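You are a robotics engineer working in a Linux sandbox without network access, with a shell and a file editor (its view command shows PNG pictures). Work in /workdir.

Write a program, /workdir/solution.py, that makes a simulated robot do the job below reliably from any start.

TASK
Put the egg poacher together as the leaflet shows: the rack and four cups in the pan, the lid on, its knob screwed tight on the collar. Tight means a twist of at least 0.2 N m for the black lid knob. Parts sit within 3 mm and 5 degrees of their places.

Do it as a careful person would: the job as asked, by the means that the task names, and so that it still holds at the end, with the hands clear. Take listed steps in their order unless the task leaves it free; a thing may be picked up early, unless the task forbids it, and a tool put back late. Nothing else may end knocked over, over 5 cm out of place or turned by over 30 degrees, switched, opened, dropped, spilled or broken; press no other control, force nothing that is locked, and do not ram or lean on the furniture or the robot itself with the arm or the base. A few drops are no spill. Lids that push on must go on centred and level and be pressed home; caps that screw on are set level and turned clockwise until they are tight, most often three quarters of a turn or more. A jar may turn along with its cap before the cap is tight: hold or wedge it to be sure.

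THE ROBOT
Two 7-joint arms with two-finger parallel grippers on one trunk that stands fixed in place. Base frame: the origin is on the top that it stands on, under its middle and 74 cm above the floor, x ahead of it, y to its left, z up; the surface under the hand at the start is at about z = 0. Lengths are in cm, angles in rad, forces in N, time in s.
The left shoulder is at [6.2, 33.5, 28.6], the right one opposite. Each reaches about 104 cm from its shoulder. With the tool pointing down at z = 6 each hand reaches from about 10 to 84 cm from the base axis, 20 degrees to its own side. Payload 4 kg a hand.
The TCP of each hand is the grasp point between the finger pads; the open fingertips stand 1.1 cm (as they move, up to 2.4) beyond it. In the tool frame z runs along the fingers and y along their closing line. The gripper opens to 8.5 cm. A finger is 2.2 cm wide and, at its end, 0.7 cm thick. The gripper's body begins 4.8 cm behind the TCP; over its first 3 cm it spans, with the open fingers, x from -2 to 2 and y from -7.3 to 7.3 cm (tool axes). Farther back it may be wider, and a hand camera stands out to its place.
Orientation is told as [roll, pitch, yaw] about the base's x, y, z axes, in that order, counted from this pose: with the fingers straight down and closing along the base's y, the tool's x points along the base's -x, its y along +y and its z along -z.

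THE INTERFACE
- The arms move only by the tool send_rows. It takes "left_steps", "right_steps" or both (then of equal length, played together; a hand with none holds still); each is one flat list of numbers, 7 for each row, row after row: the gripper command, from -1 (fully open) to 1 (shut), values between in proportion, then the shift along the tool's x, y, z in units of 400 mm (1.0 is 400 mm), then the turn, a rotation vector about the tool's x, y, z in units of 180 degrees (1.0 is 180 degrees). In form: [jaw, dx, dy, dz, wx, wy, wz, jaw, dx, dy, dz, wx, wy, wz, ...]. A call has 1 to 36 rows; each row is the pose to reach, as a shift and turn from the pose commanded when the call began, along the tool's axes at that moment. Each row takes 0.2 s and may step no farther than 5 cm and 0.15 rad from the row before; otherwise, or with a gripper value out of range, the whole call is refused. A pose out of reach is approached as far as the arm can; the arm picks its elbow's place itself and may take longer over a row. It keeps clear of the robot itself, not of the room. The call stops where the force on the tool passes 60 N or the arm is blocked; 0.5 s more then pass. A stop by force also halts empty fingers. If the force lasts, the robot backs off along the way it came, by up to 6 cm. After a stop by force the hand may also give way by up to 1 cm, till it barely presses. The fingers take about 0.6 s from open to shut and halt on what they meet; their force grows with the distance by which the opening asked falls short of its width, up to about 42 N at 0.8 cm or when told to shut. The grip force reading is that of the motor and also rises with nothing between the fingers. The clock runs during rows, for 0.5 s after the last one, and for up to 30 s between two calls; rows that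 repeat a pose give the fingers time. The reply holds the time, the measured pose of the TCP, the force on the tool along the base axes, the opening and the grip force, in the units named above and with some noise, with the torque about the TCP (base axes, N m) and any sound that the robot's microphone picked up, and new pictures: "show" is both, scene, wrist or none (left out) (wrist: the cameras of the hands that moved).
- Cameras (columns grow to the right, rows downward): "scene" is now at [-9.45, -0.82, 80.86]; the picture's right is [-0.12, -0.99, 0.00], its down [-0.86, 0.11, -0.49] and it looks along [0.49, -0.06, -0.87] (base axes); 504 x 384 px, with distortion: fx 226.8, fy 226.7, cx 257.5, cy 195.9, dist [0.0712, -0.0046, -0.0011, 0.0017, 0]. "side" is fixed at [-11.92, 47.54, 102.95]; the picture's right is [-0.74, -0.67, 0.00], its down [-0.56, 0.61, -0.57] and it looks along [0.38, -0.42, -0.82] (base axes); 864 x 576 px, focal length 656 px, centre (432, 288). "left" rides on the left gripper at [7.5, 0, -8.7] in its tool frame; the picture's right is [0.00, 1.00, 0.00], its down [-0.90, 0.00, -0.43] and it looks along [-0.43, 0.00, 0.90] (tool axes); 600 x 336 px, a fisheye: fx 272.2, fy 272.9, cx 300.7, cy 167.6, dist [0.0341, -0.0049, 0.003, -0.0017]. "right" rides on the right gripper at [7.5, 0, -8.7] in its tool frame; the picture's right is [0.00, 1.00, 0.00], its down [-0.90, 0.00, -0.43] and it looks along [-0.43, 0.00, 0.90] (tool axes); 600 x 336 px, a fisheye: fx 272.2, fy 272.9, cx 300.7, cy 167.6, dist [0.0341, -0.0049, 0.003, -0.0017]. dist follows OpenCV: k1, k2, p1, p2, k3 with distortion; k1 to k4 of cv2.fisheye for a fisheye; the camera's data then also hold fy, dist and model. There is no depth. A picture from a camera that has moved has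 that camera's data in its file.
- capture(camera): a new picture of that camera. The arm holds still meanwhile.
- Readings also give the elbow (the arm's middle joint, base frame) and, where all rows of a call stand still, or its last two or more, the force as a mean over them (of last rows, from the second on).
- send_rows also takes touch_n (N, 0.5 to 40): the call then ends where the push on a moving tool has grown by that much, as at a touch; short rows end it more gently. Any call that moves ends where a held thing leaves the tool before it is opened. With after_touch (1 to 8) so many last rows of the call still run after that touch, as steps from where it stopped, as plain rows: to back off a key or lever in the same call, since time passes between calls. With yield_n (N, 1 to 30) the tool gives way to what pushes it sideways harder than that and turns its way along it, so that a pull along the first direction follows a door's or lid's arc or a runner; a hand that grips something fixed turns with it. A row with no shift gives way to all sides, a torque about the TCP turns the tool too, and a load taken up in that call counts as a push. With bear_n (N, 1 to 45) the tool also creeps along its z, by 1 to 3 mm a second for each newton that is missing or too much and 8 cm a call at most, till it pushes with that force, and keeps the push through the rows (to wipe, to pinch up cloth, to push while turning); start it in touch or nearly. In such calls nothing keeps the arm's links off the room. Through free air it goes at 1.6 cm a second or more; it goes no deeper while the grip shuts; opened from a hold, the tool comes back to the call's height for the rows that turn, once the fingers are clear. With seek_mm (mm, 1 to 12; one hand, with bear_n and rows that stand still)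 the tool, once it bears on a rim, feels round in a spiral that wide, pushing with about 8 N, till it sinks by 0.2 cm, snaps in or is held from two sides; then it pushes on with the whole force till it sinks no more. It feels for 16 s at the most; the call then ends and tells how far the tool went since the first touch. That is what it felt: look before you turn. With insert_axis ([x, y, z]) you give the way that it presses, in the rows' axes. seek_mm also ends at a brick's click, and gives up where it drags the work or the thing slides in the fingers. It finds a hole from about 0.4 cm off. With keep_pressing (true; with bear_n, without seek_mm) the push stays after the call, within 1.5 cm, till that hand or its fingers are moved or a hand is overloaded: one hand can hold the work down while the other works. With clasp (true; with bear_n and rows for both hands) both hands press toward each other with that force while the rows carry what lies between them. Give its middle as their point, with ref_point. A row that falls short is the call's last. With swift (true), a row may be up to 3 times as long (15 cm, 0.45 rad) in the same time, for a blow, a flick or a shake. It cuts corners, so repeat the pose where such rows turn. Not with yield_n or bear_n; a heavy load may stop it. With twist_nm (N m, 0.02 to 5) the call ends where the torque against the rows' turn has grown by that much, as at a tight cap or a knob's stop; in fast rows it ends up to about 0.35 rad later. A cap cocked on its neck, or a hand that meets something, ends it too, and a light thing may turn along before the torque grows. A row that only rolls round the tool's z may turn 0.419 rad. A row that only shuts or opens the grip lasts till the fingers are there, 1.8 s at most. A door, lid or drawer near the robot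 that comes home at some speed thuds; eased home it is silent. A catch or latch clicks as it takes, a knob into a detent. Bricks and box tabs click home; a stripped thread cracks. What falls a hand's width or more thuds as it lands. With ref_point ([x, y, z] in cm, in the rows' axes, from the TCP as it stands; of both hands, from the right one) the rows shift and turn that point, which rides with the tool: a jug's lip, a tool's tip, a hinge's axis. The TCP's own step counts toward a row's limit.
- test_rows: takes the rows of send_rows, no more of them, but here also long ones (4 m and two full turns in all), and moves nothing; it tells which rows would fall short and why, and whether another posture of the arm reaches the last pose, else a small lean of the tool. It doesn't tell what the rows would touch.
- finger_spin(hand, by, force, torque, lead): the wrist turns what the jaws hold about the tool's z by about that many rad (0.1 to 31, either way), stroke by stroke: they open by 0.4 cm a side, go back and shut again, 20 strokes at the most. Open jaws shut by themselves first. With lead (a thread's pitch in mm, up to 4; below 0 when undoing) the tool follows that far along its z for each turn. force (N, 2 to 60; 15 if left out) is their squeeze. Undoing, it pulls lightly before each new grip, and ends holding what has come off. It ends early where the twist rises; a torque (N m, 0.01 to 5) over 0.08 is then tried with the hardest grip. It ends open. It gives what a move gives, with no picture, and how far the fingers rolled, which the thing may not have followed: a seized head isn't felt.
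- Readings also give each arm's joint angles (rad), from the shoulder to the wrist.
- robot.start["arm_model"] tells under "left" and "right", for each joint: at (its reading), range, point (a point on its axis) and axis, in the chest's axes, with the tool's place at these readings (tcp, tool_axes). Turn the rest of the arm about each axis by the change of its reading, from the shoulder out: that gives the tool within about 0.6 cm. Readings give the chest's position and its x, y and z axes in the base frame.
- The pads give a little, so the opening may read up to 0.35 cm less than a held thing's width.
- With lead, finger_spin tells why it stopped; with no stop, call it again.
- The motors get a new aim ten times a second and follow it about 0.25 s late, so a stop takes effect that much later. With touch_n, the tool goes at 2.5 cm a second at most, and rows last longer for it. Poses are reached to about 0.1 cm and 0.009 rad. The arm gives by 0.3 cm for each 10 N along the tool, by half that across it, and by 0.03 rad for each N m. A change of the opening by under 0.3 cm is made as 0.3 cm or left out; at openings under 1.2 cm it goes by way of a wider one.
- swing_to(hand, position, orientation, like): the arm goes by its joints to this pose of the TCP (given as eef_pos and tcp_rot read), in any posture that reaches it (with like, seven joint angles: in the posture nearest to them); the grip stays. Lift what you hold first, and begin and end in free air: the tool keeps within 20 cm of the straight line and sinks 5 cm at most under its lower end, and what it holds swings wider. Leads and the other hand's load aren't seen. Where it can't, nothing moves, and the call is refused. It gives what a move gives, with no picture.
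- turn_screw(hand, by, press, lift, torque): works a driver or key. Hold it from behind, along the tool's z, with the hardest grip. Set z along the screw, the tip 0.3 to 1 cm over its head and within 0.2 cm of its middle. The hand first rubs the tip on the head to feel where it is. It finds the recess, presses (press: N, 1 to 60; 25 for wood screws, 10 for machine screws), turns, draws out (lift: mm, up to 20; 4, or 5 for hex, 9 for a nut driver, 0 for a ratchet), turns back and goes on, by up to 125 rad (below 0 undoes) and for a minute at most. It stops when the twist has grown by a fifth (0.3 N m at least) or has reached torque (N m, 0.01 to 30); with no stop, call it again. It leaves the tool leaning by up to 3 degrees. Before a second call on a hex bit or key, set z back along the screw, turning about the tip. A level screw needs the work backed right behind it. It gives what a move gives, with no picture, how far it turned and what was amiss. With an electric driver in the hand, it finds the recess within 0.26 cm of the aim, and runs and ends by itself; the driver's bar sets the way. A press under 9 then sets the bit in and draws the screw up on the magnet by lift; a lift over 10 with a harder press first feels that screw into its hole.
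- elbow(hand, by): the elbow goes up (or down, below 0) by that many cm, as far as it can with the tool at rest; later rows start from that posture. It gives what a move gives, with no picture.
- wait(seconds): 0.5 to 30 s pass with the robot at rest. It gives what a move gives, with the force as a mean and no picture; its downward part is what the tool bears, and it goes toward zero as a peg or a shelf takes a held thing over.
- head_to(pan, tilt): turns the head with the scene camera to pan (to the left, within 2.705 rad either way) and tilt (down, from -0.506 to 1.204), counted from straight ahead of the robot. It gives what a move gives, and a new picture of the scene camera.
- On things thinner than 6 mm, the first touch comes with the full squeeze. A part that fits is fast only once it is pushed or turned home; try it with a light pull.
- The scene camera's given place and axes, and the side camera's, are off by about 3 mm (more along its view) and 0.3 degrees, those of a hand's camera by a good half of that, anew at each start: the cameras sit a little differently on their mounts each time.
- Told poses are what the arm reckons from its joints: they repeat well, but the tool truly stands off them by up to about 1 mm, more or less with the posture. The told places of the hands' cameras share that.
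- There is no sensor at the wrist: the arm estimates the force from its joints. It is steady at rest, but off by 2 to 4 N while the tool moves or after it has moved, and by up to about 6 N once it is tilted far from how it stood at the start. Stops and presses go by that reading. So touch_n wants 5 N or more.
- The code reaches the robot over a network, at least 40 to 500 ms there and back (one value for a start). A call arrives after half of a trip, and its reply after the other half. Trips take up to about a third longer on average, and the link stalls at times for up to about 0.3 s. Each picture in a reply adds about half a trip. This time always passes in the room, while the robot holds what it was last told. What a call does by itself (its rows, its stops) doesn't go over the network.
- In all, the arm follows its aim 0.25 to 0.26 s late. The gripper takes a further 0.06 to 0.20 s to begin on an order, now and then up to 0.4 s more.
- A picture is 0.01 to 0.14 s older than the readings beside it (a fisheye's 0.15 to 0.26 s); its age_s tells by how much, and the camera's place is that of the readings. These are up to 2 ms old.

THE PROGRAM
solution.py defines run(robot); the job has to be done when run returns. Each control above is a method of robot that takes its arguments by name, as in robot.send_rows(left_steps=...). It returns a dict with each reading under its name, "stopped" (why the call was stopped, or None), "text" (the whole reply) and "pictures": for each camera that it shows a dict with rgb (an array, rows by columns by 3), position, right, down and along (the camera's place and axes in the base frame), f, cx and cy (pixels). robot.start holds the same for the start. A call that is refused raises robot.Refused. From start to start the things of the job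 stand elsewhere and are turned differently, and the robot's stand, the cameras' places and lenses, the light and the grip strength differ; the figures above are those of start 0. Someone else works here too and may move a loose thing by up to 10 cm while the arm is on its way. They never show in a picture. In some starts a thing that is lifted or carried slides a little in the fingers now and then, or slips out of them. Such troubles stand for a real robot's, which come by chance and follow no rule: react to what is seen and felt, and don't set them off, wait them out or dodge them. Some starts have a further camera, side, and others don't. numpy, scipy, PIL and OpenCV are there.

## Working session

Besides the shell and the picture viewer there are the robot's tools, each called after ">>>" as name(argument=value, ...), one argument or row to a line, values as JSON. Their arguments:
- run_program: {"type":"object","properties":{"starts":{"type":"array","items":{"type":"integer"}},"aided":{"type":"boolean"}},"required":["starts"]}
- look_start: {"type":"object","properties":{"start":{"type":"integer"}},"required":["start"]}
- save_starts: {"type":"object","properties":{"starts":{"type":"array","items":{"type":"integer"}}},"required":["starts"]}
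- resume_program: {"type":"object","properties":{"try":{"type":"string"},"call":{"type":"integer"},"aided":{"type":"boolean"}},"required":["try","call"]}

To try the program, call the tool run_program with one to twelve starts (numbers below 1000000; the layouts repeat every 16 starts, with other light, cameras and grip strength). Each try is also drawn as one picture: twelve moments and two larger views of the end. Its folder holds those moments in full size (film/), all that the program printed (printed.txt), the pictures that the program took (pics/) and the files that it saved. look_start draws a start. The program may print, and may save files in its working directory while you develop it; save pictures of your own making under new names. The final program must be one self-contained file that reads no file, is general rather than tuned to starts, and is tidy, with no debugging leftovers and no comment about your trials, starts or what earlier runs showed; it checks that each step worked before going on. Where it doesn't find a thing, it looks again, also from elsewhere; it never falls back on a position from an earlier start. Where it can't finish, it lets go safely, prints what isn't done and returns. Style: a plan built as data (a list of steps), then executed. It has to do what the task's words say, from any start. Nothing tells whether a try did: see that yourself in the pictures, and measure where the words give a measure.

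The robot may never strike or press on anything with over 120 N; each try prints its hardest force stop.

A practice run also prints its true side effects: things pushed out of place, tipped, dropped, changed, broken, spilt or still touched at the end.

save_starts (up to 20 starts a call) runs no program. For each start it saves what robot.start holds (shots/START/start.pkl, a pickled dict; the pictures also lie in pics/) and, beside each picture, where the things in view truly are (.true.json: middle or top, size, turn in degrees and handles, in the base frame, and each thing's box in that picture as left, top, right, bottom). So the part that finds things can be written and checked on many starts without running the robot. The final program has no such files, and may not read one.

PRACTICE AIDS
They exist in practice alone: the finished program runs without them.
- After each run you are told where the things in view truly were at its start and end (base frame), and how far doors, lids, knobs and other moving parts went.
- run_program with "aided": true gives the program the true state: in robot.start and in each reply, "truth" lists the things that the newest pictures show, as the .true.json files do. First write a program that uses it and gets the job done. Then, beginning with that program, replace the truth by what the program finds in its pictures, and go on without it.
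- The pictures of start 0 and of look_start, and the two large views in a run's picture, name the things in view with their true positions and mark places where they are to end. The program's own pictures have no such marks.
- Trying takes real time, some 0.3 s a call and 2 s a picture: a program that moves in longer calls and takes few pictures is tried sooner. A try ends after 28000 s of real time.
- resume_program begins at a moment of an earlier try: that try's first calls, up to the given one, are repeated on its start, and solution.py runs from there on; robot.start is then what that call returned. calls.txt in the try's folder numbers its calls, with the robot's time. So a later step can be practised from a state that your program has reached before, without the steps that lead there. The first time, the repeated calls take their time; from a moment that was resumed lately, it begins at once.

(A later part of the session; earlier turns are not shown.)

```bash
cd /workdir && cat src/d_parts.py src/e_view.py src/f_find.py
```

```text
# ---------------------------------------------------------------- the parts

@dataclass(frozen=True)
class Grip:
    """A way to pinch a part. Heights count from its foot; `offset` runs along its x axis, to a tab."""
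    width: float
    opening: float
    release: float
    tips: float
    contact: float
    leans: tuple
    offset: float = 0.0
    squeeze: float = 0.0

    def poses(self):
        """Every such grasp, as the tool's pose in the part's frame, and how far each leans."""
        yaws = (np.pi / 2, -np.pi / 2) if self.offset else around(24)
        yaw, lean = np.array(list(product(yaws, self.leans))).T
        axes = tool_axes(yaw, lean)
        slope, depth = np.maximum(np.abs(lean), 1e-3), self.contact - self.tips
        side_edge = depth * np.tan(slope)
        end_edge = np.minimum(depth / np.tan(slope), 2 * PAD_HALF / np.cos(slope) - side_edge)
        way = np.where(lean < 0, 1.0, -1.0)
        corner = [self.offset, 0, self.tips] - (way * (end_edge - side_edge) / 2)[:, None] * heading(yaw)
        return Pose(corner - (way * PAD_HALF)[:, None] * axes[..., 0] - tip_reach(self.width) * axes[..., 2], axes), lean


@dataclass(frozen=True)
class Kind:
    """A kind of part. Its bulk is told as upright cylinders: (x, top, radius), in its own frame."""
    name: str
    count: int
    bulk: tuple
    grip: Grip = None
    rough_grip: Grip = None
    onto: str = None
    seats: tuple = ()

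    @property
    def screens(self):
        return SCREENS[self.name]

    @property
    def radius(self):
        return self.bulk[0][2]

    @property
    def top(self):
        return max(top for _, top, _ in self.bulk)

    def balls(self):
        size = min(self.radius / 2, 1.4)
        ring = (self.radius - size + 0.2) * heading(around(int(2 + 2.2 * self.radius))) + size * UP
        return np.c_[ring, np.full(len(ring), size)]


def turned_seats(height, count):
    return tuple(Pose(height * UP, spin(yaw)) for yaw in around(count))


SLIGHT = (0.0, -0.15, 0.15, -0.3, 0.3)
STEEP = (*SLIGHT, -0.45, 0.45, -0.6, 0.6, -0.8, 0.8, -1.0, 1.0)
HOLES = np.pi / 4 + around(4)
HOLE_CIRCLE = 5.27
TAB_CIRCLE = 3.15

RACK_GRIP = Grip(width=1.6, opening=3.8, release=3.0, tips=1.0, contact=2.0, leans=SLIGHT)
TAB_GRIP = Grip(width=0.45, opening=2.2, release=1.3, tips=3.66, contact=4.15, leans=(0.0, -0.15, 0.15),
                offset=TAB_CIRCLE)
FLANGE_GRIP = Grip(width=6.95, opening=WIDEST, release=WIDEST, tips=1.4, contact=2.7, leans=STEEP, squeeze=6.5)
LID_GRIP = Grip(width=0.55, opening=2.8, release=2.2, tips=4.7, contact=5.6, leans=SLIGHT)
COLLAR_GRIP = Grip(width=4.0, opening=5.6, release=5.2, tips=0.08, contact=0.4, leans=SLIGHT)
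KNOB_GRIP = Grip(width=3.55, opening=5.2, release=4.8, tips=1.2, contact=2.05, leans=SLIGHT)

KINDS = {kind.name: kind for kind in (
    Kind("pan", 1, ((0, 5.6, 10.4), (-10.8, 5.4, 3.9), (10.8, 5.4, 3.9))),
    Kind("rack", 1, ((0, 0.2, 9.9), (0, 2.8, 0.8)), RACK_GRIP, replace(RACK_GRIP, leans=STEEP[:9]), "pan",
         turned_seats(4.4, 4)),
    Kind("lid", 1, ((0, 3.0, 10.4), (0, 4.4, 8.0), (0, 6.5, 0.3)), LID_GRIP, replace(LID_GRIP, leans=STEEP[:9]), "pan",
         turned_seats(4.9, 24)),
    Kind("cup", 4, ((0, 2.9, 3.5), (TAB_CIRCLE, 4.6, 0.9)), TAB_GRIP, FLANGE_GRIP, "rack",
         tuple(Pose(HOLE_CIRCLE * heading(yaw) - 2.3 * UP, spin(yaw)) for yaw in HOLES)),
    Kind("collar", 1, ((0, 0.9, 2.05),), COLLAR_GRIP, replace(COLLAR_GRIP, leans=STEEP[:11]), "lid",
         turned_seats(4.4, 24)),
    Kind("knob", 1, ((0, 2.8, 1.75),), KNOB_GRIP, replace(KNOB_GRIP, leans=STEEP), "lid", turned_seats(5.7, 24)),
)}


@dataclass(eq=False)
class Part:
    kind: Kind
    pose: Pose
    placed: bool = False

    def posts(self):
        return [[*(self.pose.at + x * heading(self.pose.yaw))[:2], self.pose.at[2] + top, radius]
                for x, top, radius in self.kind.bulk]


# ---------------------------------------------------------------- pictures

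def blocked(eye, points, balls):
    """Which points are hidden from the eye behind any of these balls."""
    rays, centres = points - eye, balls[:, :3] - eye
    length = np.linalg.norm(rays, axis=-1, keepdims=True)
    along = rays / length @ centres.T
    return ((along > 0) & (along < length) & (dot(centres, centres) - along ** 2 < balls[:, 3] ** 2)).any(-1)


class View:
    """One picture, told in channels that count from the mat's colour, and what may hide things in it."""

    def __init__(self, picture, balls, mount=Pose(np.zeros(3))):
        self.camera = picture
        self.eye = Pose(np.array(picture["position"]), np.array([picture[k] for k in ("right", "down", "along")]).T) @ mount
        self.balls = balls[np.linalg.norm(balls[:, :3] - self.eye.at, axis=1) > balls[:, 3]]
        self.held = None
        rgb = cv2.GaussianBlur(np.asarray(picture["rgb"], np.float32), (0, 0), 0.7)
        red, green, blue = np.moveaxis(rgb / self.mat_colour(rgb), -1, 0)
        self.size = red.shape
        self.grey = (red + green + blue) / 3
        self.warmth = (red - blue) / (red + blue + 0.1)
        self.channels = {"steel": 4 * (red - blue), "dark": -1.5 * self.grey, "orange": red + green - 2 * blue}

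    @staticmethod
    def mat_colour(rgb):
        colours = cv2.GaussianBlur(rgb, (0, 0), 2)[::4, ::4].reshape(-1, 3)
        colours = colours[colours[:, 2] > 0.5 * np.median(colours[:, 2]) + 10]
        blueness = colours[:, 2] / (colours[:, 0] + 10)
        return np.median(colours[blueness >= np.percentile(blueness, 92)], axis=0)

    def project(self, points):
        x, y, z = np.moveaxis((points - self.eye.at) @ self.eye.axes, -1, 0)
        camera = self.camera
        if camera.get("model") == "fisheye":
            radius = np.maximum(np.hypot(x, y), 1e-9)
            angle = np.arctan2(radius, z)
            scale = angle * np.polyval([*camera["dist"][::-1], 1], angle ** 2) / radius
            x, y = x * scale, y * scale
        else:
            x, y = x / np.maximum(z, 1e-2), y / np.maximum(z, 1e-2)
            k1, k2, p1, p2, k3 = camera.get("dist", np.zeros(5))
            r2 = np.minimum(x * x + y * y, 4.0)
            scale = 1 + r2 * (k1 + r2 * (k2 + r2 * k3))
            x, y = x * scale + 2 * p1 * x * y + p2 * (r2 + 2 * x * x), y * scale + p1 * (r2 + 2 * y * y) + 2 * p2 * x * y
        return np.stack([camera["f"] * x + camera["cx"], camera.get("fy", camera["f"]) * y + camera["cy"]], -1) - 0.5

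    def shows(self, points, through_load=False):
        """Which points lie in the picture with neither the robot nor its load in front."""
        pixels, rays = self.project(points), points - self.eye.at
        seen = ((pixels > 3) & (pixels < np.array(self.size[::-1]) - 4)).all(-1)
        seen &= unit(rays) @ self.eye.axes[:, 2] > np.cos(1.03)
        seen[seen] = ~blocked(self.eye.at, points[seen], self.balls)
        if self.held and not through_load:
            for height, inner, outer in self.held.kind.screens:
                middle, axis = self.held.pose.place([height * UP])[0], self.held.pose.axes[:, 2]
                share = (middle - self.eye.at) @ axis / np.minimum(rays @ axis, -1e-6)
                off = np.linalg.norm(self.eye.at + share[..., None] * rays - middle, axis=-1)
                seen &= (share > 1) | (off < inner) | (off > outer)
        return seen

    def sample(self, image, pixels):
        return cv2.remap(image, pixels.astype(np.float32), None, cv2.INTER_CUBIC, borderMode=cv2.BORDER_REPLICATE)


# ---------------------------------------------------------------- fitting outlines to edges

FAINT = 0.05


@dataclass(frozen=True)
class Rim:
    """The outline of a turned shape, by its (radius, height) corners; of a hole, with `way` -1."""
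    channel: str
    corners: tuple
    count: int
    centre: tuple = (0.0, 0.0, 0.0)
    way: float = 1.0

    def edge(self, eye):
        """Points of the outline as seen from the eye, the way along it and the way out of the channel's stuff."""
        out, (radius, height) = heading(around(self.count)), np.array(self.corners).T
        eye = eye - self.centre
        outmost = np.arctan2(radius - (out @ eye)[:, None], eye[2] - height).argmax(1)
        return self.centre + radius[outmost, None] * out + height[outmost, None] * UP, np.cross(UP, out), self.way * out


@dataclass(frozen=True)
class Bar:
    """One side of a straight bar of this radius; `out` points roughly to that side."""
    channel: str
    ends: tuple
    out: tuple
    radius: float = 0.0
    count: int = 6

    def edge(self, eye):
        start, end = np.array(self.ends)
        points = np.linspace(start, end, self.count)
        along = np.tile(unit(end - start), (self.count, 1))
        out = unit(np.cross(along, points - eye))
        out *= np.sign(out @ self.out)[:, None]
        return points + self.radius * out, along, out


@dataclass
class Trace:
    """An outline laid over a picture: its visible points, and how steeply each channel falls across it."""
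    points: np.ndarray
    across: np.ndarray
    steps: np.ndarray
    fall: np.ndarray
    share: float

    @staticmethod
    def of(view, outline, pose, reach, through_load=False):
        eye = pose.inverse().place([view.eye.at])[0]
        edges = [piece.edge(eye) for piece in outline]
        points, along, out = (np.vstack(part) for part in zip(*edges))
        channels = np.repeat([piece.channel for piece in outline], [piece.count for piece in outline])
        points = pose.place(points)
        seen = view.shows(points, through_load)
        points, along, out, channels = points[seen], along[seen], out[seen], channels[seen]
        pixels = view.project(points)
        along, out = (view.project(points + 0.02 * way @ pose.axes.T) - pixels for way in (along, out))
        across = unit(along[:, ::-1] * [1, -1])
        across *= np.where(dot(across, out) < 0, -1, 1)[:, None]
        steps = np.arange(-reach - 2, reach + 2.1, 0.5)
        lines, fall = pixels[:, None] + steps[:, None] * across[:, None], np.zeros((len(points), len(steps)))
        for name in set(channels):
            fall[channels == name] = view.sample(view.channels[name], lines[channels == name])
        fall = -2 * ndimage.gaussian_filter1d(fall, 1.4, order=1, mode="nearest")
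        return Trace(points, across, steps[3:-3], fall[:, 3:-3], seen.mean())

    def offsets(self, reach):
        """How far out, in pixels, the likeliest edge lies at each point, and whether there is one."""
        before, middle, after = self.fall[:, :-2], self.fall[:, 1:-1], self.fall[:, 2:]
        peaks = (middle > before) & (middle >= after) & (middle > FAINT)
        merit = peaks * np.sqrt(np.clip(middle, 0, 0.5)) * np.exp(-0.5 * (self.steps[1:-1] / reach) ** 2)
        best = np.arange(len(merit)), merit.argmax(1)
        between = (before[best] - after[best]) / np.minimum(before[best] - 2 * middle[best] + after[best], -1e-9)
        return self.steps[1:-1][best[1]] + 0.25 * np.clip(between, -1, 1), peaks[best]


@dataclass
class Fit:
    """A fitted pose, the share of its visible outline that lies on edges, and its level uncertainty."""
    pose: Pose
    support: float
    doubt: float


def fit(view, outline, guess, leeway, axes=np.eye(3), reaches=(8, 5, 3, 2, 2), through_load=False):
    """Moves an outline onto the picture's edges. `leeway` tells how far it may shift and turn along `axes`."""
    leeway, change = np.array(leeway, float), np.zeros(6)

    def posed(change):
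        return Pose(guess.at + axes @ (leeway * change)[:3], turn(axes @ (leeway * change)[3:]) @ guess.axes)

    for reach in reaches:
        pose = posed(change)
        trace = Trace.of(view, outline, pose, reach, through_load)
        if len(trace.points) < 8:
            return Fit(guess, 0.0, np.inf)
        offsets, found = trace.offsets(reach)
        own, pixels = pose.inverse().place(trace.points), view.project(trace.points)
        rates = np.stack([dot(view.project(posed(change + 0.01 * way).place(own)) - pixels, trace.across) / 0.01
                          for way in np.eye(6)], 1)
        step = np.zeros(6)
        for scale in (reach, reach / 2, reach / 3, reach / 4):
            weights = found / (1 + ((offsets - rates @ step) / scale) ** 2) ** 2
            normal = rates.T * weights @ rates + np.eye(6)
            step = np.linalg.solve(normal, rates.T @ (weights * offsets) - change)
        change = change + step
    spread = axes @ (np.linalg.inv(normal) * np.outer(leeway, leeway))[:3, :3] @ axes.T
    support = np.mean(found & (np.abs(offsets - rates @ step) < 1.2))
    return Fit(posed(change), support, np.sqrt(np.linalg.eigvalsh(spread[:2, :2])[-1]))


def camera_mount(view, opening):
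    """How a hand's camera truly sits on its mount, judged by where it sees the open finger pads."""
    tip, half, pads = tip_reach(opening) - 0.02, 1.035, []
    for side in (-1, 1):
        inner, outer = side * (opening / 2 - 0.01), side * (opening / 2 + 0.71)
        pads += [Bar("dark", ((-half, inner, tip - 0.5), (-half, inner, tip - 3.0)), (-1, -side, 0), count=12),
                 Bar("dark", ((-0.7, inner, tip), (0.7, inner, tip)), (0, -side, 1), count=12),
                 Bar("dark", ((1.1, inner + side * 0.15, tip - 0.28), (1.1, outer - side * 0.15, tip - 0.28)), UP),
                 Bar("dark", ((half, outer, tip - 0.4), (half, outer, tip - 0.9)), (0, side, 0))]
    tool = view.eye @ CAMERA.inverse()
    found = fit(view, pads, tool, [0.2, 0.2, 0.2, 0, 0, 0], reaches=(10, 6, 4, 2, 2))
    return Pose((tool.at - found.pose.at) @ view.eye.axes) if found.support > 0.65 else None


SCREENS = {"rack": ((0.1, 0, 10.1),), "lid": ((0.6, 9.0, 10.8),), "cup": ((2.8, 0, 3.7), (1.2, 0, 2.9), (0, 0, 2.4)),
           "collar": ((0.3, 0, 2.3),), "knob": ((2.6, 0, 2.0), (1.3, 0, 2.0))}
G = dict(pan_r=10.3, pan_z=5.5, h_z=4.8, h_x=13.4, h_y=2.9, h_r=.45, rack_r=9.9, rack_z=.1, hole_r=3.08, hole_c=5.27, lid_r=10.4, lid_z=1.0, lid_z0=0.5,
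         cup_r=3.5, cup_z=2.85, cup_z0=2.65, cup_rb=2.2, col_r=2.05, col_z=.3, ch_r=.3, ch_z=.9, knob_r=1.75, knob_z1=2.6, knob_z0=1.4)
def outlines():
    g=type('g',(),G)
    handles=[]
    for end, side in product((-1, 1), (-1, 1)):
        handles.append(Bar("dark", ((end * g.h_x, -1.8, g.h_z), (end * g.h_x, 1.8, g.h_z)), (side*end, 0, 0), g.h_r, 8))
        for leg in (-1, 1):
            handles.append(Bar("dark", ((end * 10.9, leg * g.h_y, g.h_z), (end * 12.3, leg * g.h_y, g.h_z)), (0, side*leg, 0), g.h_r, 4))
    return {
    "pan": [Rim("steel", ((g.pan_r, g.pan_z),), 90), *handles],
    "rack": [Rim("steel", ((g.rack_r, g.rack_z),), 90), *(Rim("steel", ((g.hole_r, g.rack_z),), 24, g.hole_c * heading(a), -1) for a in HOLES)],
    "lid": [Rim("steel", ((g.lid_r, g.lid_z0), (g.lid_r, g.lid_z)), 120)],
    "cup": [Rim("orange", ((g.cup_r, g.cup_z), (g.cup_r, g.cup_z0), (g.cup_rb, 0)), 60)],
    "collar": [Rim("steel", ((g.col_r, 0), (g.col_r, g.col_z)), 48), Rim("dark", ((g.ch_r, g.ch_z),), 24)],
    "knob": [Rim("dark", ((g.knob_r, g.knob_z1), (g.knob_r, g.knob_z0)), 48)]}
```

```bash
cd /workdir && cat src/g_hand.py src/i_look.py src/z_plan.py
```

```text
# ---------------------------------------------------------------- driving the hands

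class Rig:
    """The robot's controls and its newest readings."""

    def __init__(self, robot):
        self.robot = robot
        self.state = dict(robot.start)

    def call(self, control, **arguments):
        try:
            reply = getattr(self.robot, control)(**arguments)
        except self.robot.Refused as refusal:
            raise Setback(f"{control} was refused: {refusal}") from refusal
        self.state.update(reply)
        return reply

    def rest(self):
        self.call("wait", seconds=0.5)

    def picture(self, camera):
        return self.call("capture", camera=camera)["pictures"][camera]


@dataclass
class Load:
    """A held part, and the tool's pose in that part's frame."""
    part: Part
    grip: Grip
    grasp: Pose

    def balls(self):
        return np.vstack([hand_balls(self.grip.release), moved(self.part.kind.balls(), self.grasp.inverse())])


class Hand:
    def __init__(self, rig, side):
        self.rig, self.side = rig, side
        chest = Pose(np.array(rig.state["chest position"]), np.array(rig.state["chest axes"]).T)
        self.arm = Arm(rig.state["arm_model"][side], chest)
        self.asked = self.width
        self.mount = Pose(np.zeros(3))
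        self.load = None

    def reading(self, name):
        return np.array(self.rig.state[f"{self.side}_{name}"], float)

    @property
    def pose(self):
        return Pose(self.reading("eef_pos"), Rotation.from_euler("xyz", self.reading("tcp_rot")).as_matrix() @ TOOL_DOWN)

    @property
    def posture(self):
        return self.reading("joint angles")

    @property
    def width(self):
        return float(self.reading("gripper_width"))

    def bulk(self, postures=None):
        """The balls of the whole arm, as it stands or in all of these postures."""
        postures = self.posture[None] if postures is None else postures
        limbs = self.arm.balls(postures, hand_balls(self.width))
        return np.vstack([self.arm.base, *(limb.reshape(-1, 4) for limb in limbs)])

    def holds(self, grip):
        return -0.25 < self.width - grip.width < 0.4

    def move(self, control, **arguments):
        """Makes a move, keeps track of the load and tells why the move was stopped, if it was."""
        stopped = self.rig.call(control, **arguments)["stopped"]
        if self.load:
            part = self.load.part
            part.pose = self.pose @ self.load.grasp.inverse()
            if not self.holds(self.load.grip):
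                self.load, part.pose = None, part.pose.level(0.0)
                raise Setback(f"the {part.kind.name} slipped out of the fingers")
        return stopped

    def rows(self, count, shift=np.zeros(3), twist=np.zeros(3), **guards):
        """Even rows to a shift and a turn in the tool's own axes."""
        jaw = np.clip(1 - 2 * self.asked / WIDEST, -1, 1)
        steps = [float(value) for k in range(1, count + 1)
                 for value in (jaw, *(shift * k / count / 40), *(twist * k / count / np.pi))]
        return self.move("send_rows", **{f"{self.side}_steps": steps}, **guards)

    def jaws(self, opening):
        self.asked = opening
        self.rows(1)

    def line(self, goal, stride=3.0, **guards):
        """Goes straight to the goal. With a guard it tells whether something stopped it."""
        start = self.pose
        shift, twist = start.axes.T @ (goal.at - start.at), start.axes.T @ start.turn_to(goal)
        count = min(int(max(np.linalg.norm(shift) / stride, np.linalg.norm(twist) / 0.1)) + 1, 36)
        stopped = self.rows(count, shift, twist, **guards)
        if stopped and guards:
            return True
        if np.linalg.norm(self.pose.at - goal.at) > 0.6 or np.linalg.norm(self.pose.turn_to(goal)) > 0.05:
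            raise Setback(f"the {self.side} hand fell short ({stopped or 'out of reach'})")
        return False

    def roll(self, angle, stride, **guards):
        """Turns clockwise about the tool's own axis, and tells whether something stopped it."""
        return bool(self.rows(int(abs(angle) / stride) + 1, twist=angle * UP, **guards))

    def swing(self, posture):
        tool = self.arm.forward(posture[None])[0][0]
        angles = Rotation.from_matrix(tool.axes @ TOOL_DOWN).as_euler("xyz")
        stopped = self.move("swing_to", hand=self.side, position=tool.at.tolist(), orientation=angles.tolist(),
                            like=posture.tolist())
        if np.linalg.norm(self.pose.at - tool.at) > 1.5:
            raise Setback(f"the {self.side} arm did not arrive ({stopped})")


    # ------------------------------------------------------------ perception (stub)

    def view(self, hand):
        self.rig.rest()
        return self.rig.picture(hand.side)

    def find(self, kind, attempt):
        loose = self.known(kind.name, False)
        part = max(loose, key=lambda p: min(apart(p.pose.at, x) for x in ([6, 33], [6, -33], [3, 0])))
        self.inspect(part, attempt)
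        return part

    def inspect(self, part, attempt):
        self.track(part, self.look_at(part, attempt))


# ---------------------------------------------------------------- the plan

@dataclass(frozen=True)
class Step:
    what: str
    action: object
    arguments: tuple = ()
    attempts: int = 8


PLAN = [
    Step("find the pan and the parts", Job.survey),
    Step("set the rack into the pan", Job.add, ("rack",)),
    *(Step(f"set cup {number} into the rack", Job.add, ("cup",)) for number in (1, 2, 3, 4)),
    Step("put the lid on", Job.add, ("lid",)),
    Step("put the collar on the lid's stud", Job.add, ("collar",)),
    Step("put the knob on the stud", Job.add, ("knob",)),
    Step("screw the knob tight", Job.tighten, attempts=3),
]
FINISH = Step("let go and take the hands away", Job.withdraw, attempts=3)


def carry_out(job, step):
    for attempt in range(step.attempts):
        try:
            if attempt:
                job.recover()
            step.action(job, attempt, *step.arguments)
            return True
        except Setback as setback:
            print(f"{step.what}: {setback}")
    return False


def run(robot):
    job, to_do = Job(robot), list(PLAN)
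    while to_do and carry_out(job, to_do[0]):
        to_do.pop(0)
    if not carry_out(job, FINISH):
        to_do.append(FINISH)
    print("Not done: " + "; ".join(step.what for step in to_do) if to_do else "The egg poacher is put together.")
```

```bash
cd /workdir && cat src/h_job.py
```

```text
# ---------------------------------------------------------------- the job

HEADROOM = 4.0
TOUCH = 6.0
STROKE = 3.4
TIGHT = 0.45
HOLD_DOWN = 15.0


@dataclass
class Way:
    """A posture of one arm, straight above the tool's goal of that index."""
    cost: float
    hand: Hand
    index: int
    posture: np.ndarray


class Job:
    def __init__(self, robot):
        self.rig = Rig(robot)
        self.hands = [Hand(self.rig, side) for side in SIDES]
        self.room = None
        self.parts = []

    # ------------------------------------------------------------ what is where

    def other(self, hand):
        return self.hands[hand is self.hands[0]]

    def known(self, name, placed):
        return [part for part in self.parts if part.kind.name == name and part.placed == placed]

    def assembled(self):
        return [part for part in self.parts if part.placed]

    def posts(self, without=()):
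        held = [hand.load.part for hand in self.hands if hand.load]
        return np.array([post for part in self.parts if part not in (*without, *held)
                         for post in part.posts()]).reshape(-1, 4)

    def skyline(self):
        """The height above which nothing on the mat is in the way."""
        return max([KINDS["lid"].top, *self.posts()[:, 2]])

    def update(self, part, pose):
        """Takes a new pose of a part; what has been put together goes along."""
        change = pose @ part.pose.inverse()
        for member in self.assembled() if part.placed else [part]:
            member.pose = change @ member.pose

    def base_for(self, kind):
        return self.known(kind.onto, True)[0]

    def free_seats(self, kind):
        base, taken = self.base_for(kind), self.known(kind.name, True)
        return [seat for seat in kind.seats if all(apart((base.pose @ seat).at, part.pose.at) > 2 for part in taken)]

    def free_spots(self, part):
        """Bare places on the mat where a part can be set down, those handy for both arms first."""
        spots = np.array([[x, y, 0.0] for x in range(18, 52, 3) for y in range(-60, 61, 3)])
        posts = self.posts([part])
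        gap = np.minimum((apart(spots[:, None], posts) - posts[:, 3]).min(1), self.room.from_furniture(spots) - 6)
        reach = np.array([apart(spots, hand.arm.shoulder) for hand in self.hands])
        cost = 0.1 * np.maximum(reach.max(0) - 58, 0) + 0.4 * np.maximum(33 - reach.min(0), 0)
        cost += 0.5 * np.maximum(part.kind.radius + 8 - gap, 0) + 0.3 * np.maximum(24 - apart(spots, [0, 0]), 0)
        good = (gap > part.kind.radius + 3) & self.room.on_mat(spots, part.kind.radius + 4)
        return spots[good][np.argsort(cost[good])]

    # ------------------------------------------------------------ getting about

    def space(self, hand, carried, without=(), partner=None):
        """The room for one arm, with the other arm in the postures given, else parked."""
        robot = self.other(hand).bulk(PARKED[None] if partner is None else partner)
        return Space(hand.arm, carried, self.room, np.vstack([MAST, robot]), self.posts(without))

    def ways(self, hand, space, goals, rise, costs):
        index, postures, cost = space.postures(goals, rise)
        cost += costs[index] + 0.35 * np.abs(postures - hand.posture).max(1)
        return [Way(c, hand, i, q) for c, i, q in sorted(zip(cost, index, postures), key=lambda way: way[0])]

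    def reach(self, hand, posture):
        """Swings an arm to a posture round whatever is in the way; False if no route is found."""
        space = self.space(hand, hand.load.balls() if hand.load else hand_balls(hand.width),
                           partner=self.other(hand).posture[None])
        space.floor, space.posts = KINDS["lid"].top + 1.5, space.posts + [0, 0, 1.2, 0.5]
        route = space.route(hand.posture, posture, 0.3 if hand.load else np.pi)
        for stop in route or ():
            if np.abs(stop - hand.posture).max() > 0.01:
                hand.swing(stop)
        return route is not None

    def rise(self, hand):
        """Lifts a hand straight up till it and its load are above everything on the mat."""
        balls = moved(hand.load.balls() if hand.load else hand_balls(hand.width), hand.pose)
        short = self.clear_height(hand.pose.at) - (balls[:, 2] - balls[:, 3]).min()
        if short > 0.5:
            hand.line(hand.pose.shifted(short * UP))

    def clear_height(self, at):
        posts = self.posts()
        return max([KINDS["lid"].top, *posts[apart(posts, at) < 20, 2]]) + HEADROOM

    def park(self, hand):
        self.rise(hand)
        if not self.reach(hand, PARKED):
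            raise Setback(f"the {hand.side} arm has no way to its rest")

    def go(self, ways, alone=True):
        """Takes the cheapest of these ways that an arm can get to."""
        for way in sorted(ways, key=lambda way: way.cost)[:8]:
            if alone:
                self.park(self.other(way.hand))
            self.rise(way.hand)
            if self.reach(way.hand, way.posture):
                return way
        raise Setback("no arm can get there")

    def switch_cost(self, hand):
        return 0.3 * np.abs(self.other(hand).posture - PARKED).max()

    # ------------------------------------------------------------ looking

    def look_at(self, part, attempt=0, hands=None):
        """Brings a hand's camera near a part; each attempt looks from another side."""
        middle = part.pose.at + part.kind.top / 2 * UP
        distance = 19 + 1.3 * part.kind.radius + 5 * (attempt % 2)
        yaw, lean = np.array(list(product(around(12), (0.0, -0.3, -0.6, 0.3)))).T
        axes = tool_axes(yaw, lean)
        sight = axes @ CAMERA.axes @ unit(np.array([0.0, -0.12, 1.0]))
        eyes = middle - distance * sight
        goals = Pose(eyes - axes @ CAMERA.at, axes)
        costs = 1.5 * np.abs(lean) + (attempt > 0) * 1.5 * np.cos(yaw - 2.4 * attempt)
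        ways = []
        for hand in hands or self.hands:
            space = self.space(hand, hand_balls(WIDEST))
            space.floor = KINDS["lid"].top + 2.5
            rim = part.pose.place(min(part.kind.radius, 4) * heading(around(8)))
            hidden = [blocked(eye, rim, np.vstack([space.robot, hand.arm.base])).mean() for eye in eyes]
            ways += self.ways(hand, space, goals, 0.0, costs + 8 * np.array(hidden) + self.switch_cost(hand))
        return self.view(self.go(ways).hand)

    # ------------------------------------------------------------ taking and setting down

    def set_down_ways(self, hand, load, targets, costs):
        """Ways to bring a load to one of these poses."""
        kind = load.part.kind
        goals = targets @ load.grasp
        if kind.onto == "pan":
            costs = costs + 1.5 * dot(goals.axes[..., 0], heading(self.base_for(kind).pose.yaw)) ** 2
        seated = [load.part, *(self.assembled() if targets.at[0, 2] > 1 else ())]
        rise = self.clear_height(targets.at[0]) - targets.at[0, 2]
        return self.ways(hand, self.space(hand, load.balls(), seated), goals, rise, costs)

    def choose_grasps(self, part, grip, targets, costs):
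        """Ways to take a part so that it can be brought to one of the targets, and the grasps they point to."""
        grasps, lean = grip.poses()
        goals = part.pose @ grasps
        rise = self.clear_height(part.pose.at) - part.pose.at[2]
        without = [part, *(self.assembled() if part.pose.at[2] > 1 else ())]
        ways = []
        for hand in self.hands:
            space = self.space(hand, hand_balls(grip.opening), without)
            onward = {}
            for way in self.ways(hand, space, goals, rise, 5 * np.abs(lean) + self.switch_cost(hand)):
                if way.index not in onward:
                    if sum(map(bool, onward.values())) >= 8 or len(onward) >= 30:
                        break
                    onward[way.index] = self.set_down_ways(hand, Load(part, grip, grasps[way.index]), targets, costs)
                if onward[way.index]:
                    way.cost += min(last.cost + 0.35 * (np.abs(last.posture - way.posture).max()
                                                        - np.abs(last.posture - hand.posture).max())
                                    for last in onward[way.index])
                    ways.append(way)
        return ways, grasps

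    def take(self, part, grip, ways, grasps):
        """Picks a part up, with a last look from just above it."""
        way = self.go(ways)
        hand, grasp = way.hand, grasps[way.index]
        hand.jaws(grip.opening)
        above = (part.kind.top - grip.tips + 2.5) * UP
        hand.line((part.pose @ grasp).shifted(above))
        if self.track(part, self.view(hand)) > 1.2:
            raise Setback(f"the {part.kind.name} has been moved")
        goal = part.pose @ grasp
        hand.line(goal.shifted(above - UP))
        if hand.line(goal, stride=0.5, touch_n=TOUCH + 2) and hand.pose.at[2] > goal.at[2] + 0.3:
            raise Setback(f"the fingers met something above the {part.kind.name}")
        hand.jaws(grip.squeeze)
        if not hand.holds(grip):
            raise Setback(f"the fingers did not close on the {part.kind.name}")
        part.placed = False
        hand.load = Load(part, grip, part.pose.inverse() @ hand.pose)
        hand.line(hand.pose.shifted(2 * UP), stride=0.7)
        self.gauge(hand, self.view(hand))
        return hand

    def lower(self, hand, target):
        """Lowers the load onto its target till it touches, and tells how far above the target it rests."""
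        goal = target @ hand.load.grasp
        hand.line(Pose(np.array([*goal.at[:2], hand.pose.at[2]]), goal.axes))
        self.rig.rest()
        hand.line(goal.shifted(-0.7 * UP), stride=0.25, touch_n=TOUCH)
        return hand.pose.at[2] - goal.at[2]

    def let_go(self, hand):
        load, hand.load = hand.load, None
        hand.jaws(load.grip.release)
        hand.line(hand.pose.shifted((load.part.kind.top - load.grip.tips + 0.5) * UP), stride=0.8)
        self.rise(hand)

    def spot_targets(self, part):
        spots = self.free_spots(part)
        if not len(spots):
            raise Setback(f"there is no room to set the {part.kind.name} down")
        spots = spots[[0, *np.flatnonzero(apart(spots, spots[0]) > 12)[:1]]]
        targets = Pose.stack([Pose(spot, spin(yaw)) for spot in spots for yaw in around(12)])
        return targets, np.arange(len(targets.at)) // 12 * 2.0

    def set_aside(self, hand):
        """Sets the load down on a bare place of the mat."""
        targets, costs = self.spot_targets(hand.load.part)
        target = targets[self.go(self.set_down_ways(hand, hand.load, targets, costs)).index]
        hand.line((target @ hand.load.grasp).shifted(2.5 * UP), stride=0.5, touch_n=TOUCH + 4)
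        self.lower(hand, target)
        hand.load.part.pose = hand.load.part.pose.level(0.0)
        self.let_go(hand)

    def fetch(self, kind, attempt):
        """Takes a part of this kind, first moving it into the open if no hand can take it as its seat needs."""
        for _ in range(2):
            part = self.find(kind, attempt)
            seats = self.base_for(kind).pose @ Pose.stack(self.free_seats(kind))
            ways, grasps = self.choose_grasps(part, kind.grip, seats, self.seat_costs(seats))
            if ways:
                return self.take(part, kind.grip, ways, grasps)
            ways, grasps = self.choose_grasps(part, kind.rough_grip, *self.spot_targets(part))
            self.set_aside(self.take(part, kind.rough_grip, ways, grasps))
        raise Setback(f"no hand can bring the {kind.name} to its seat")

    def seat_costs(self, seats):
        """Seats that only one arm reaches are filled first, while there is a choice of parts."""
        return -0.08 * np.max([apart(seats.at, hand.arm.shoulder) for hand in self.hands], axis=0)

    def seat(self, hand):
        """Sets the load into its place, after a look at it and at what it goes onto."""
        part = hand.load.part
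        base, seats = self.base_for(part.kind), Pose.stack(self.free_seats(part.kind))
        targets = base.pose @ seats
        seat = seats[self.go(self.set_down_ways(hand, hand.load, targets, self.seat_costs(targets))).index]
        above = max(post[2] for member in self.assembled() for post in member.posts()) + 0.9
        hand.line((base.pose @ seat).level(above) @ hand.load.grasp)
        view = self.view(hand)
        self.gauge(hand, view)
        if self.track(self.landmark(), view) > 1.5:
            raise Setback("the pan has been moved")
        short = self.lower(hand, base.pose @ seat)
        if abs(short) > 0.35:
            raise Setback(f"the {part.kind.name} came to rest {short:+.1f} cm off its seat's height")
        part.pose, part.placed = part.pose.level((base.pose @ seat).at[2]), True
        self.let_go(hand)
        self.confirm(hand, part, seat)

    def landmark(self):
        """The part whose outline tells where the poacher stands."""
        return (self.known("lid", True) or self.known("pan", True))[0]

    # ------------------------------------------------------------ screwing

    def sweep(self, hand, posture):
        """The postures that a stroke about this one goes through."""
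        q, tool, postures = np.array([posture, posture]), hand.arm.forward(posture[None])[0][0], [posture]
        for angle in np.linspace(0, STROKE / 2, 5)[1:]:
            q = hand.arm.follow(q, Pose(tool.at, spin(np.array([angle, -angle])) @ tool.axes))[0]
            postures += list(q)
        return np.array(postures)

    def steadying_poses(self):
        """Poses in which slanting fingers rest on the glass near the lid's rim, and the cost of each."""
        side, slant = np.array(list(product(around(24), (0.0, -0.4, 0.4, -0.8, 0.8)))).T
        axes = tool_axes(side + slant + np.pi, np.full(len(side), -np.pi / 4))
        corner = self.landmark().pose.at + 8.5 * heading(side) + 3.5 * UP
        return Pose(corner - PAD_HALF * axes[..., 0] - tip_reach(1.5) * axes[..., 2], axes), 1.5 * np.abs(slant)

    def share_out(self, at):
        """Chooses how one hand turns the knob from this place, and the ways for the other to steady the lid."""
        options, rise = [], HEADROOM + 2
        rests, costs = self.steadying_poses()
        goals = Pose(np.tile(at, (24, 1)), tool_axes(around(24)))
        for hand in self.hands:
            space = self.space(hand, hand_balls(KNOB_GRIP.opening), self.assembled())
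            ways = [way for way in self.ways(hand, space, goals, rise, np.zeros(24)) if abs(way.posture[6]) < 0.6]
            for way in ways[:6]:
                swept = self.sweep(hand, hand.arm.follow(way.posture[None], goals[way.index])[0][0])
                if hand.arm.within(swept).all() and space.slack(swept).min() > 0:
                    helper = self.other(hand)
                    beside = self.space(helper, hand_balls(1.5), self.assembled(), np.vstack([swept, way.posture]))
                    helps = self.ways(helper, beside, rests, rise, costs)
                    if helps:
                        options.append((way.cost + helps[0].cost, way, helps))
        if not options:
            raise Setback("the arms cannot turn the knob and hold the lid")
        return min(options, key=lambda option: option[0])[1:]

    def steady(self, helps):
        """Rests one hand on the lid; gives that hand and its upward force reading in free air."""
        way = self.go(helps)
        hand, rest = way.hand, self.steadying_poses()[0][way.index]
        hand.jaws(1.5)
        hand.line(rest.shifted(1.5 * UP))
        self.rig.rest()
        free = hand.reading("wrist_force")[2]
        if not hand.line(rest.shifted(-UP), stride=0.25, touch_n=TOUCH) or abs(hand.pose.at[2] - rest.at[2]) > 0.8:
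            raise Setback("the helping hand did not come to rest on the lid")
        return hand, free

    def press(self, hand, free):
        """Holds lid and pan down. Any stop of a move takes this push away, so it is renewed as needed."""
        for _ in range(5):
            short = HOLD_DOWN - (hand.reading("wrist_force")[2] - free)
            if short < 3:
                return
            hand.rows(3, hand.pose.axes.T @ (-min(short / 18, 0.6) * UP))
        raise Setback("the helping hand gets no hold on the lid")

    def twist(self, hand):
        self.rig.rest()
        return hand.reading("moment")[2]

    def turn_knob(self, hand, helper, free):
        """Turns stroke by stroke. The knob is tight when letting go of it relieves a firm twist."""
        middle = hand.pose
        for _ in range(12):
            self.press(helper, free)
            hand.roll(-STROKE / 2 - middle.turn_to(hand.pose) @ middle.axes[:, 2], 0.4)
            hand.jaws(0.0)
            if not hand.holds(KNOB_GRIP):
                raise Setback("the fingers did not close on the knob")
            slack = self.twist(hand)
            if hand.roll(STROKE, 0.15, twist_nm=TIGHT):
                self.press(helper, free)
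                for _ in range(6):
                    hand.roll(0.04, 0.03)
                    if self.twist(hand) - slack > TIGHT + 0.1:
                        break
            held = self.twist(hand)
            hand.jaws(KNOB_GRIP.release)
            if held - self.twist(hand) > TIGHT - 0.05:
                return
        raise Setback("the knob did not get tight")

    # ------------------------------------------------------------ the steps

    def survey(self, attempt):
        self.take_stock()
        for hand in sorted(self.hands, key=lambda hand: -abs(hand.pose.at[1])):
            self.park(hand)
        self.overview()
        self.inspect(self.landmark(), attempt)

    def add(self, attempt, name):
        """Brings one more part of this kind into its place."""
        kind = KINDS[name]
        hand = next((hand for hand in self.hands if hand.load), None)
        if hand and (hand.load.grip is not kind.grip or attempt % 3 == 0):
            self.set_aside(hand)
            hand = None
        if attempt:
            self.inspect(self.landmark(), attempt) if not hand else None
        self.seat(hand or self.fetch(kind, attempt))

    def tighten(self, attempt):
        lid = self.landmark()
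        if attempt:
            self.inspect(lid, attempt)
        hold = (KINDS["knob"].seats[0].at[2] + KNOB_GRIP.tips - 0.3 + tip_reach(KNOB_GRIP.width)) * UP
        way, helps = self.share_out(lid.pose.at + hold)
        helper, free = self.steady(helps)
        self.press(helper, free)
        hand = self.go([way], alone=False).hand
        hand.jaws(KNOB_GRIP.opening)
        if self.track(lid, self.view(hand)) > 1.5:
            raise Setback("the pan has been moved")
        goal = Pose(lid.pose.at + hold, tool_axes(around(24)[way.index]))
        hand.line(goal.shifted(2.5 * UP))
        if hand.line(goal, stride=0.5, touch_n=TOUCH + 2) and hand.pose.at[2] > goal.at[2] + 0.3:
            raise Setback("the fingers met something above the knob")
        self.turn_knob(hand, helper, free)
        self.rise(hand)
        self.rise(helper)

    def withdraw(self, attempt):
        for hand in self.hands:
            if hand.load:
                self.set_aside(hand)
            self.park(hand)

    def recover(self):
        """Frees the hands from whatever they touch, keeping hold of a load."""
        for hand in self.hands:
            if not hand.load and hand.asked < hand.width - 0.2:
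                hand.jaws(min(hand.width + 1.0, WIDEST))
            self.rise(hand)
```

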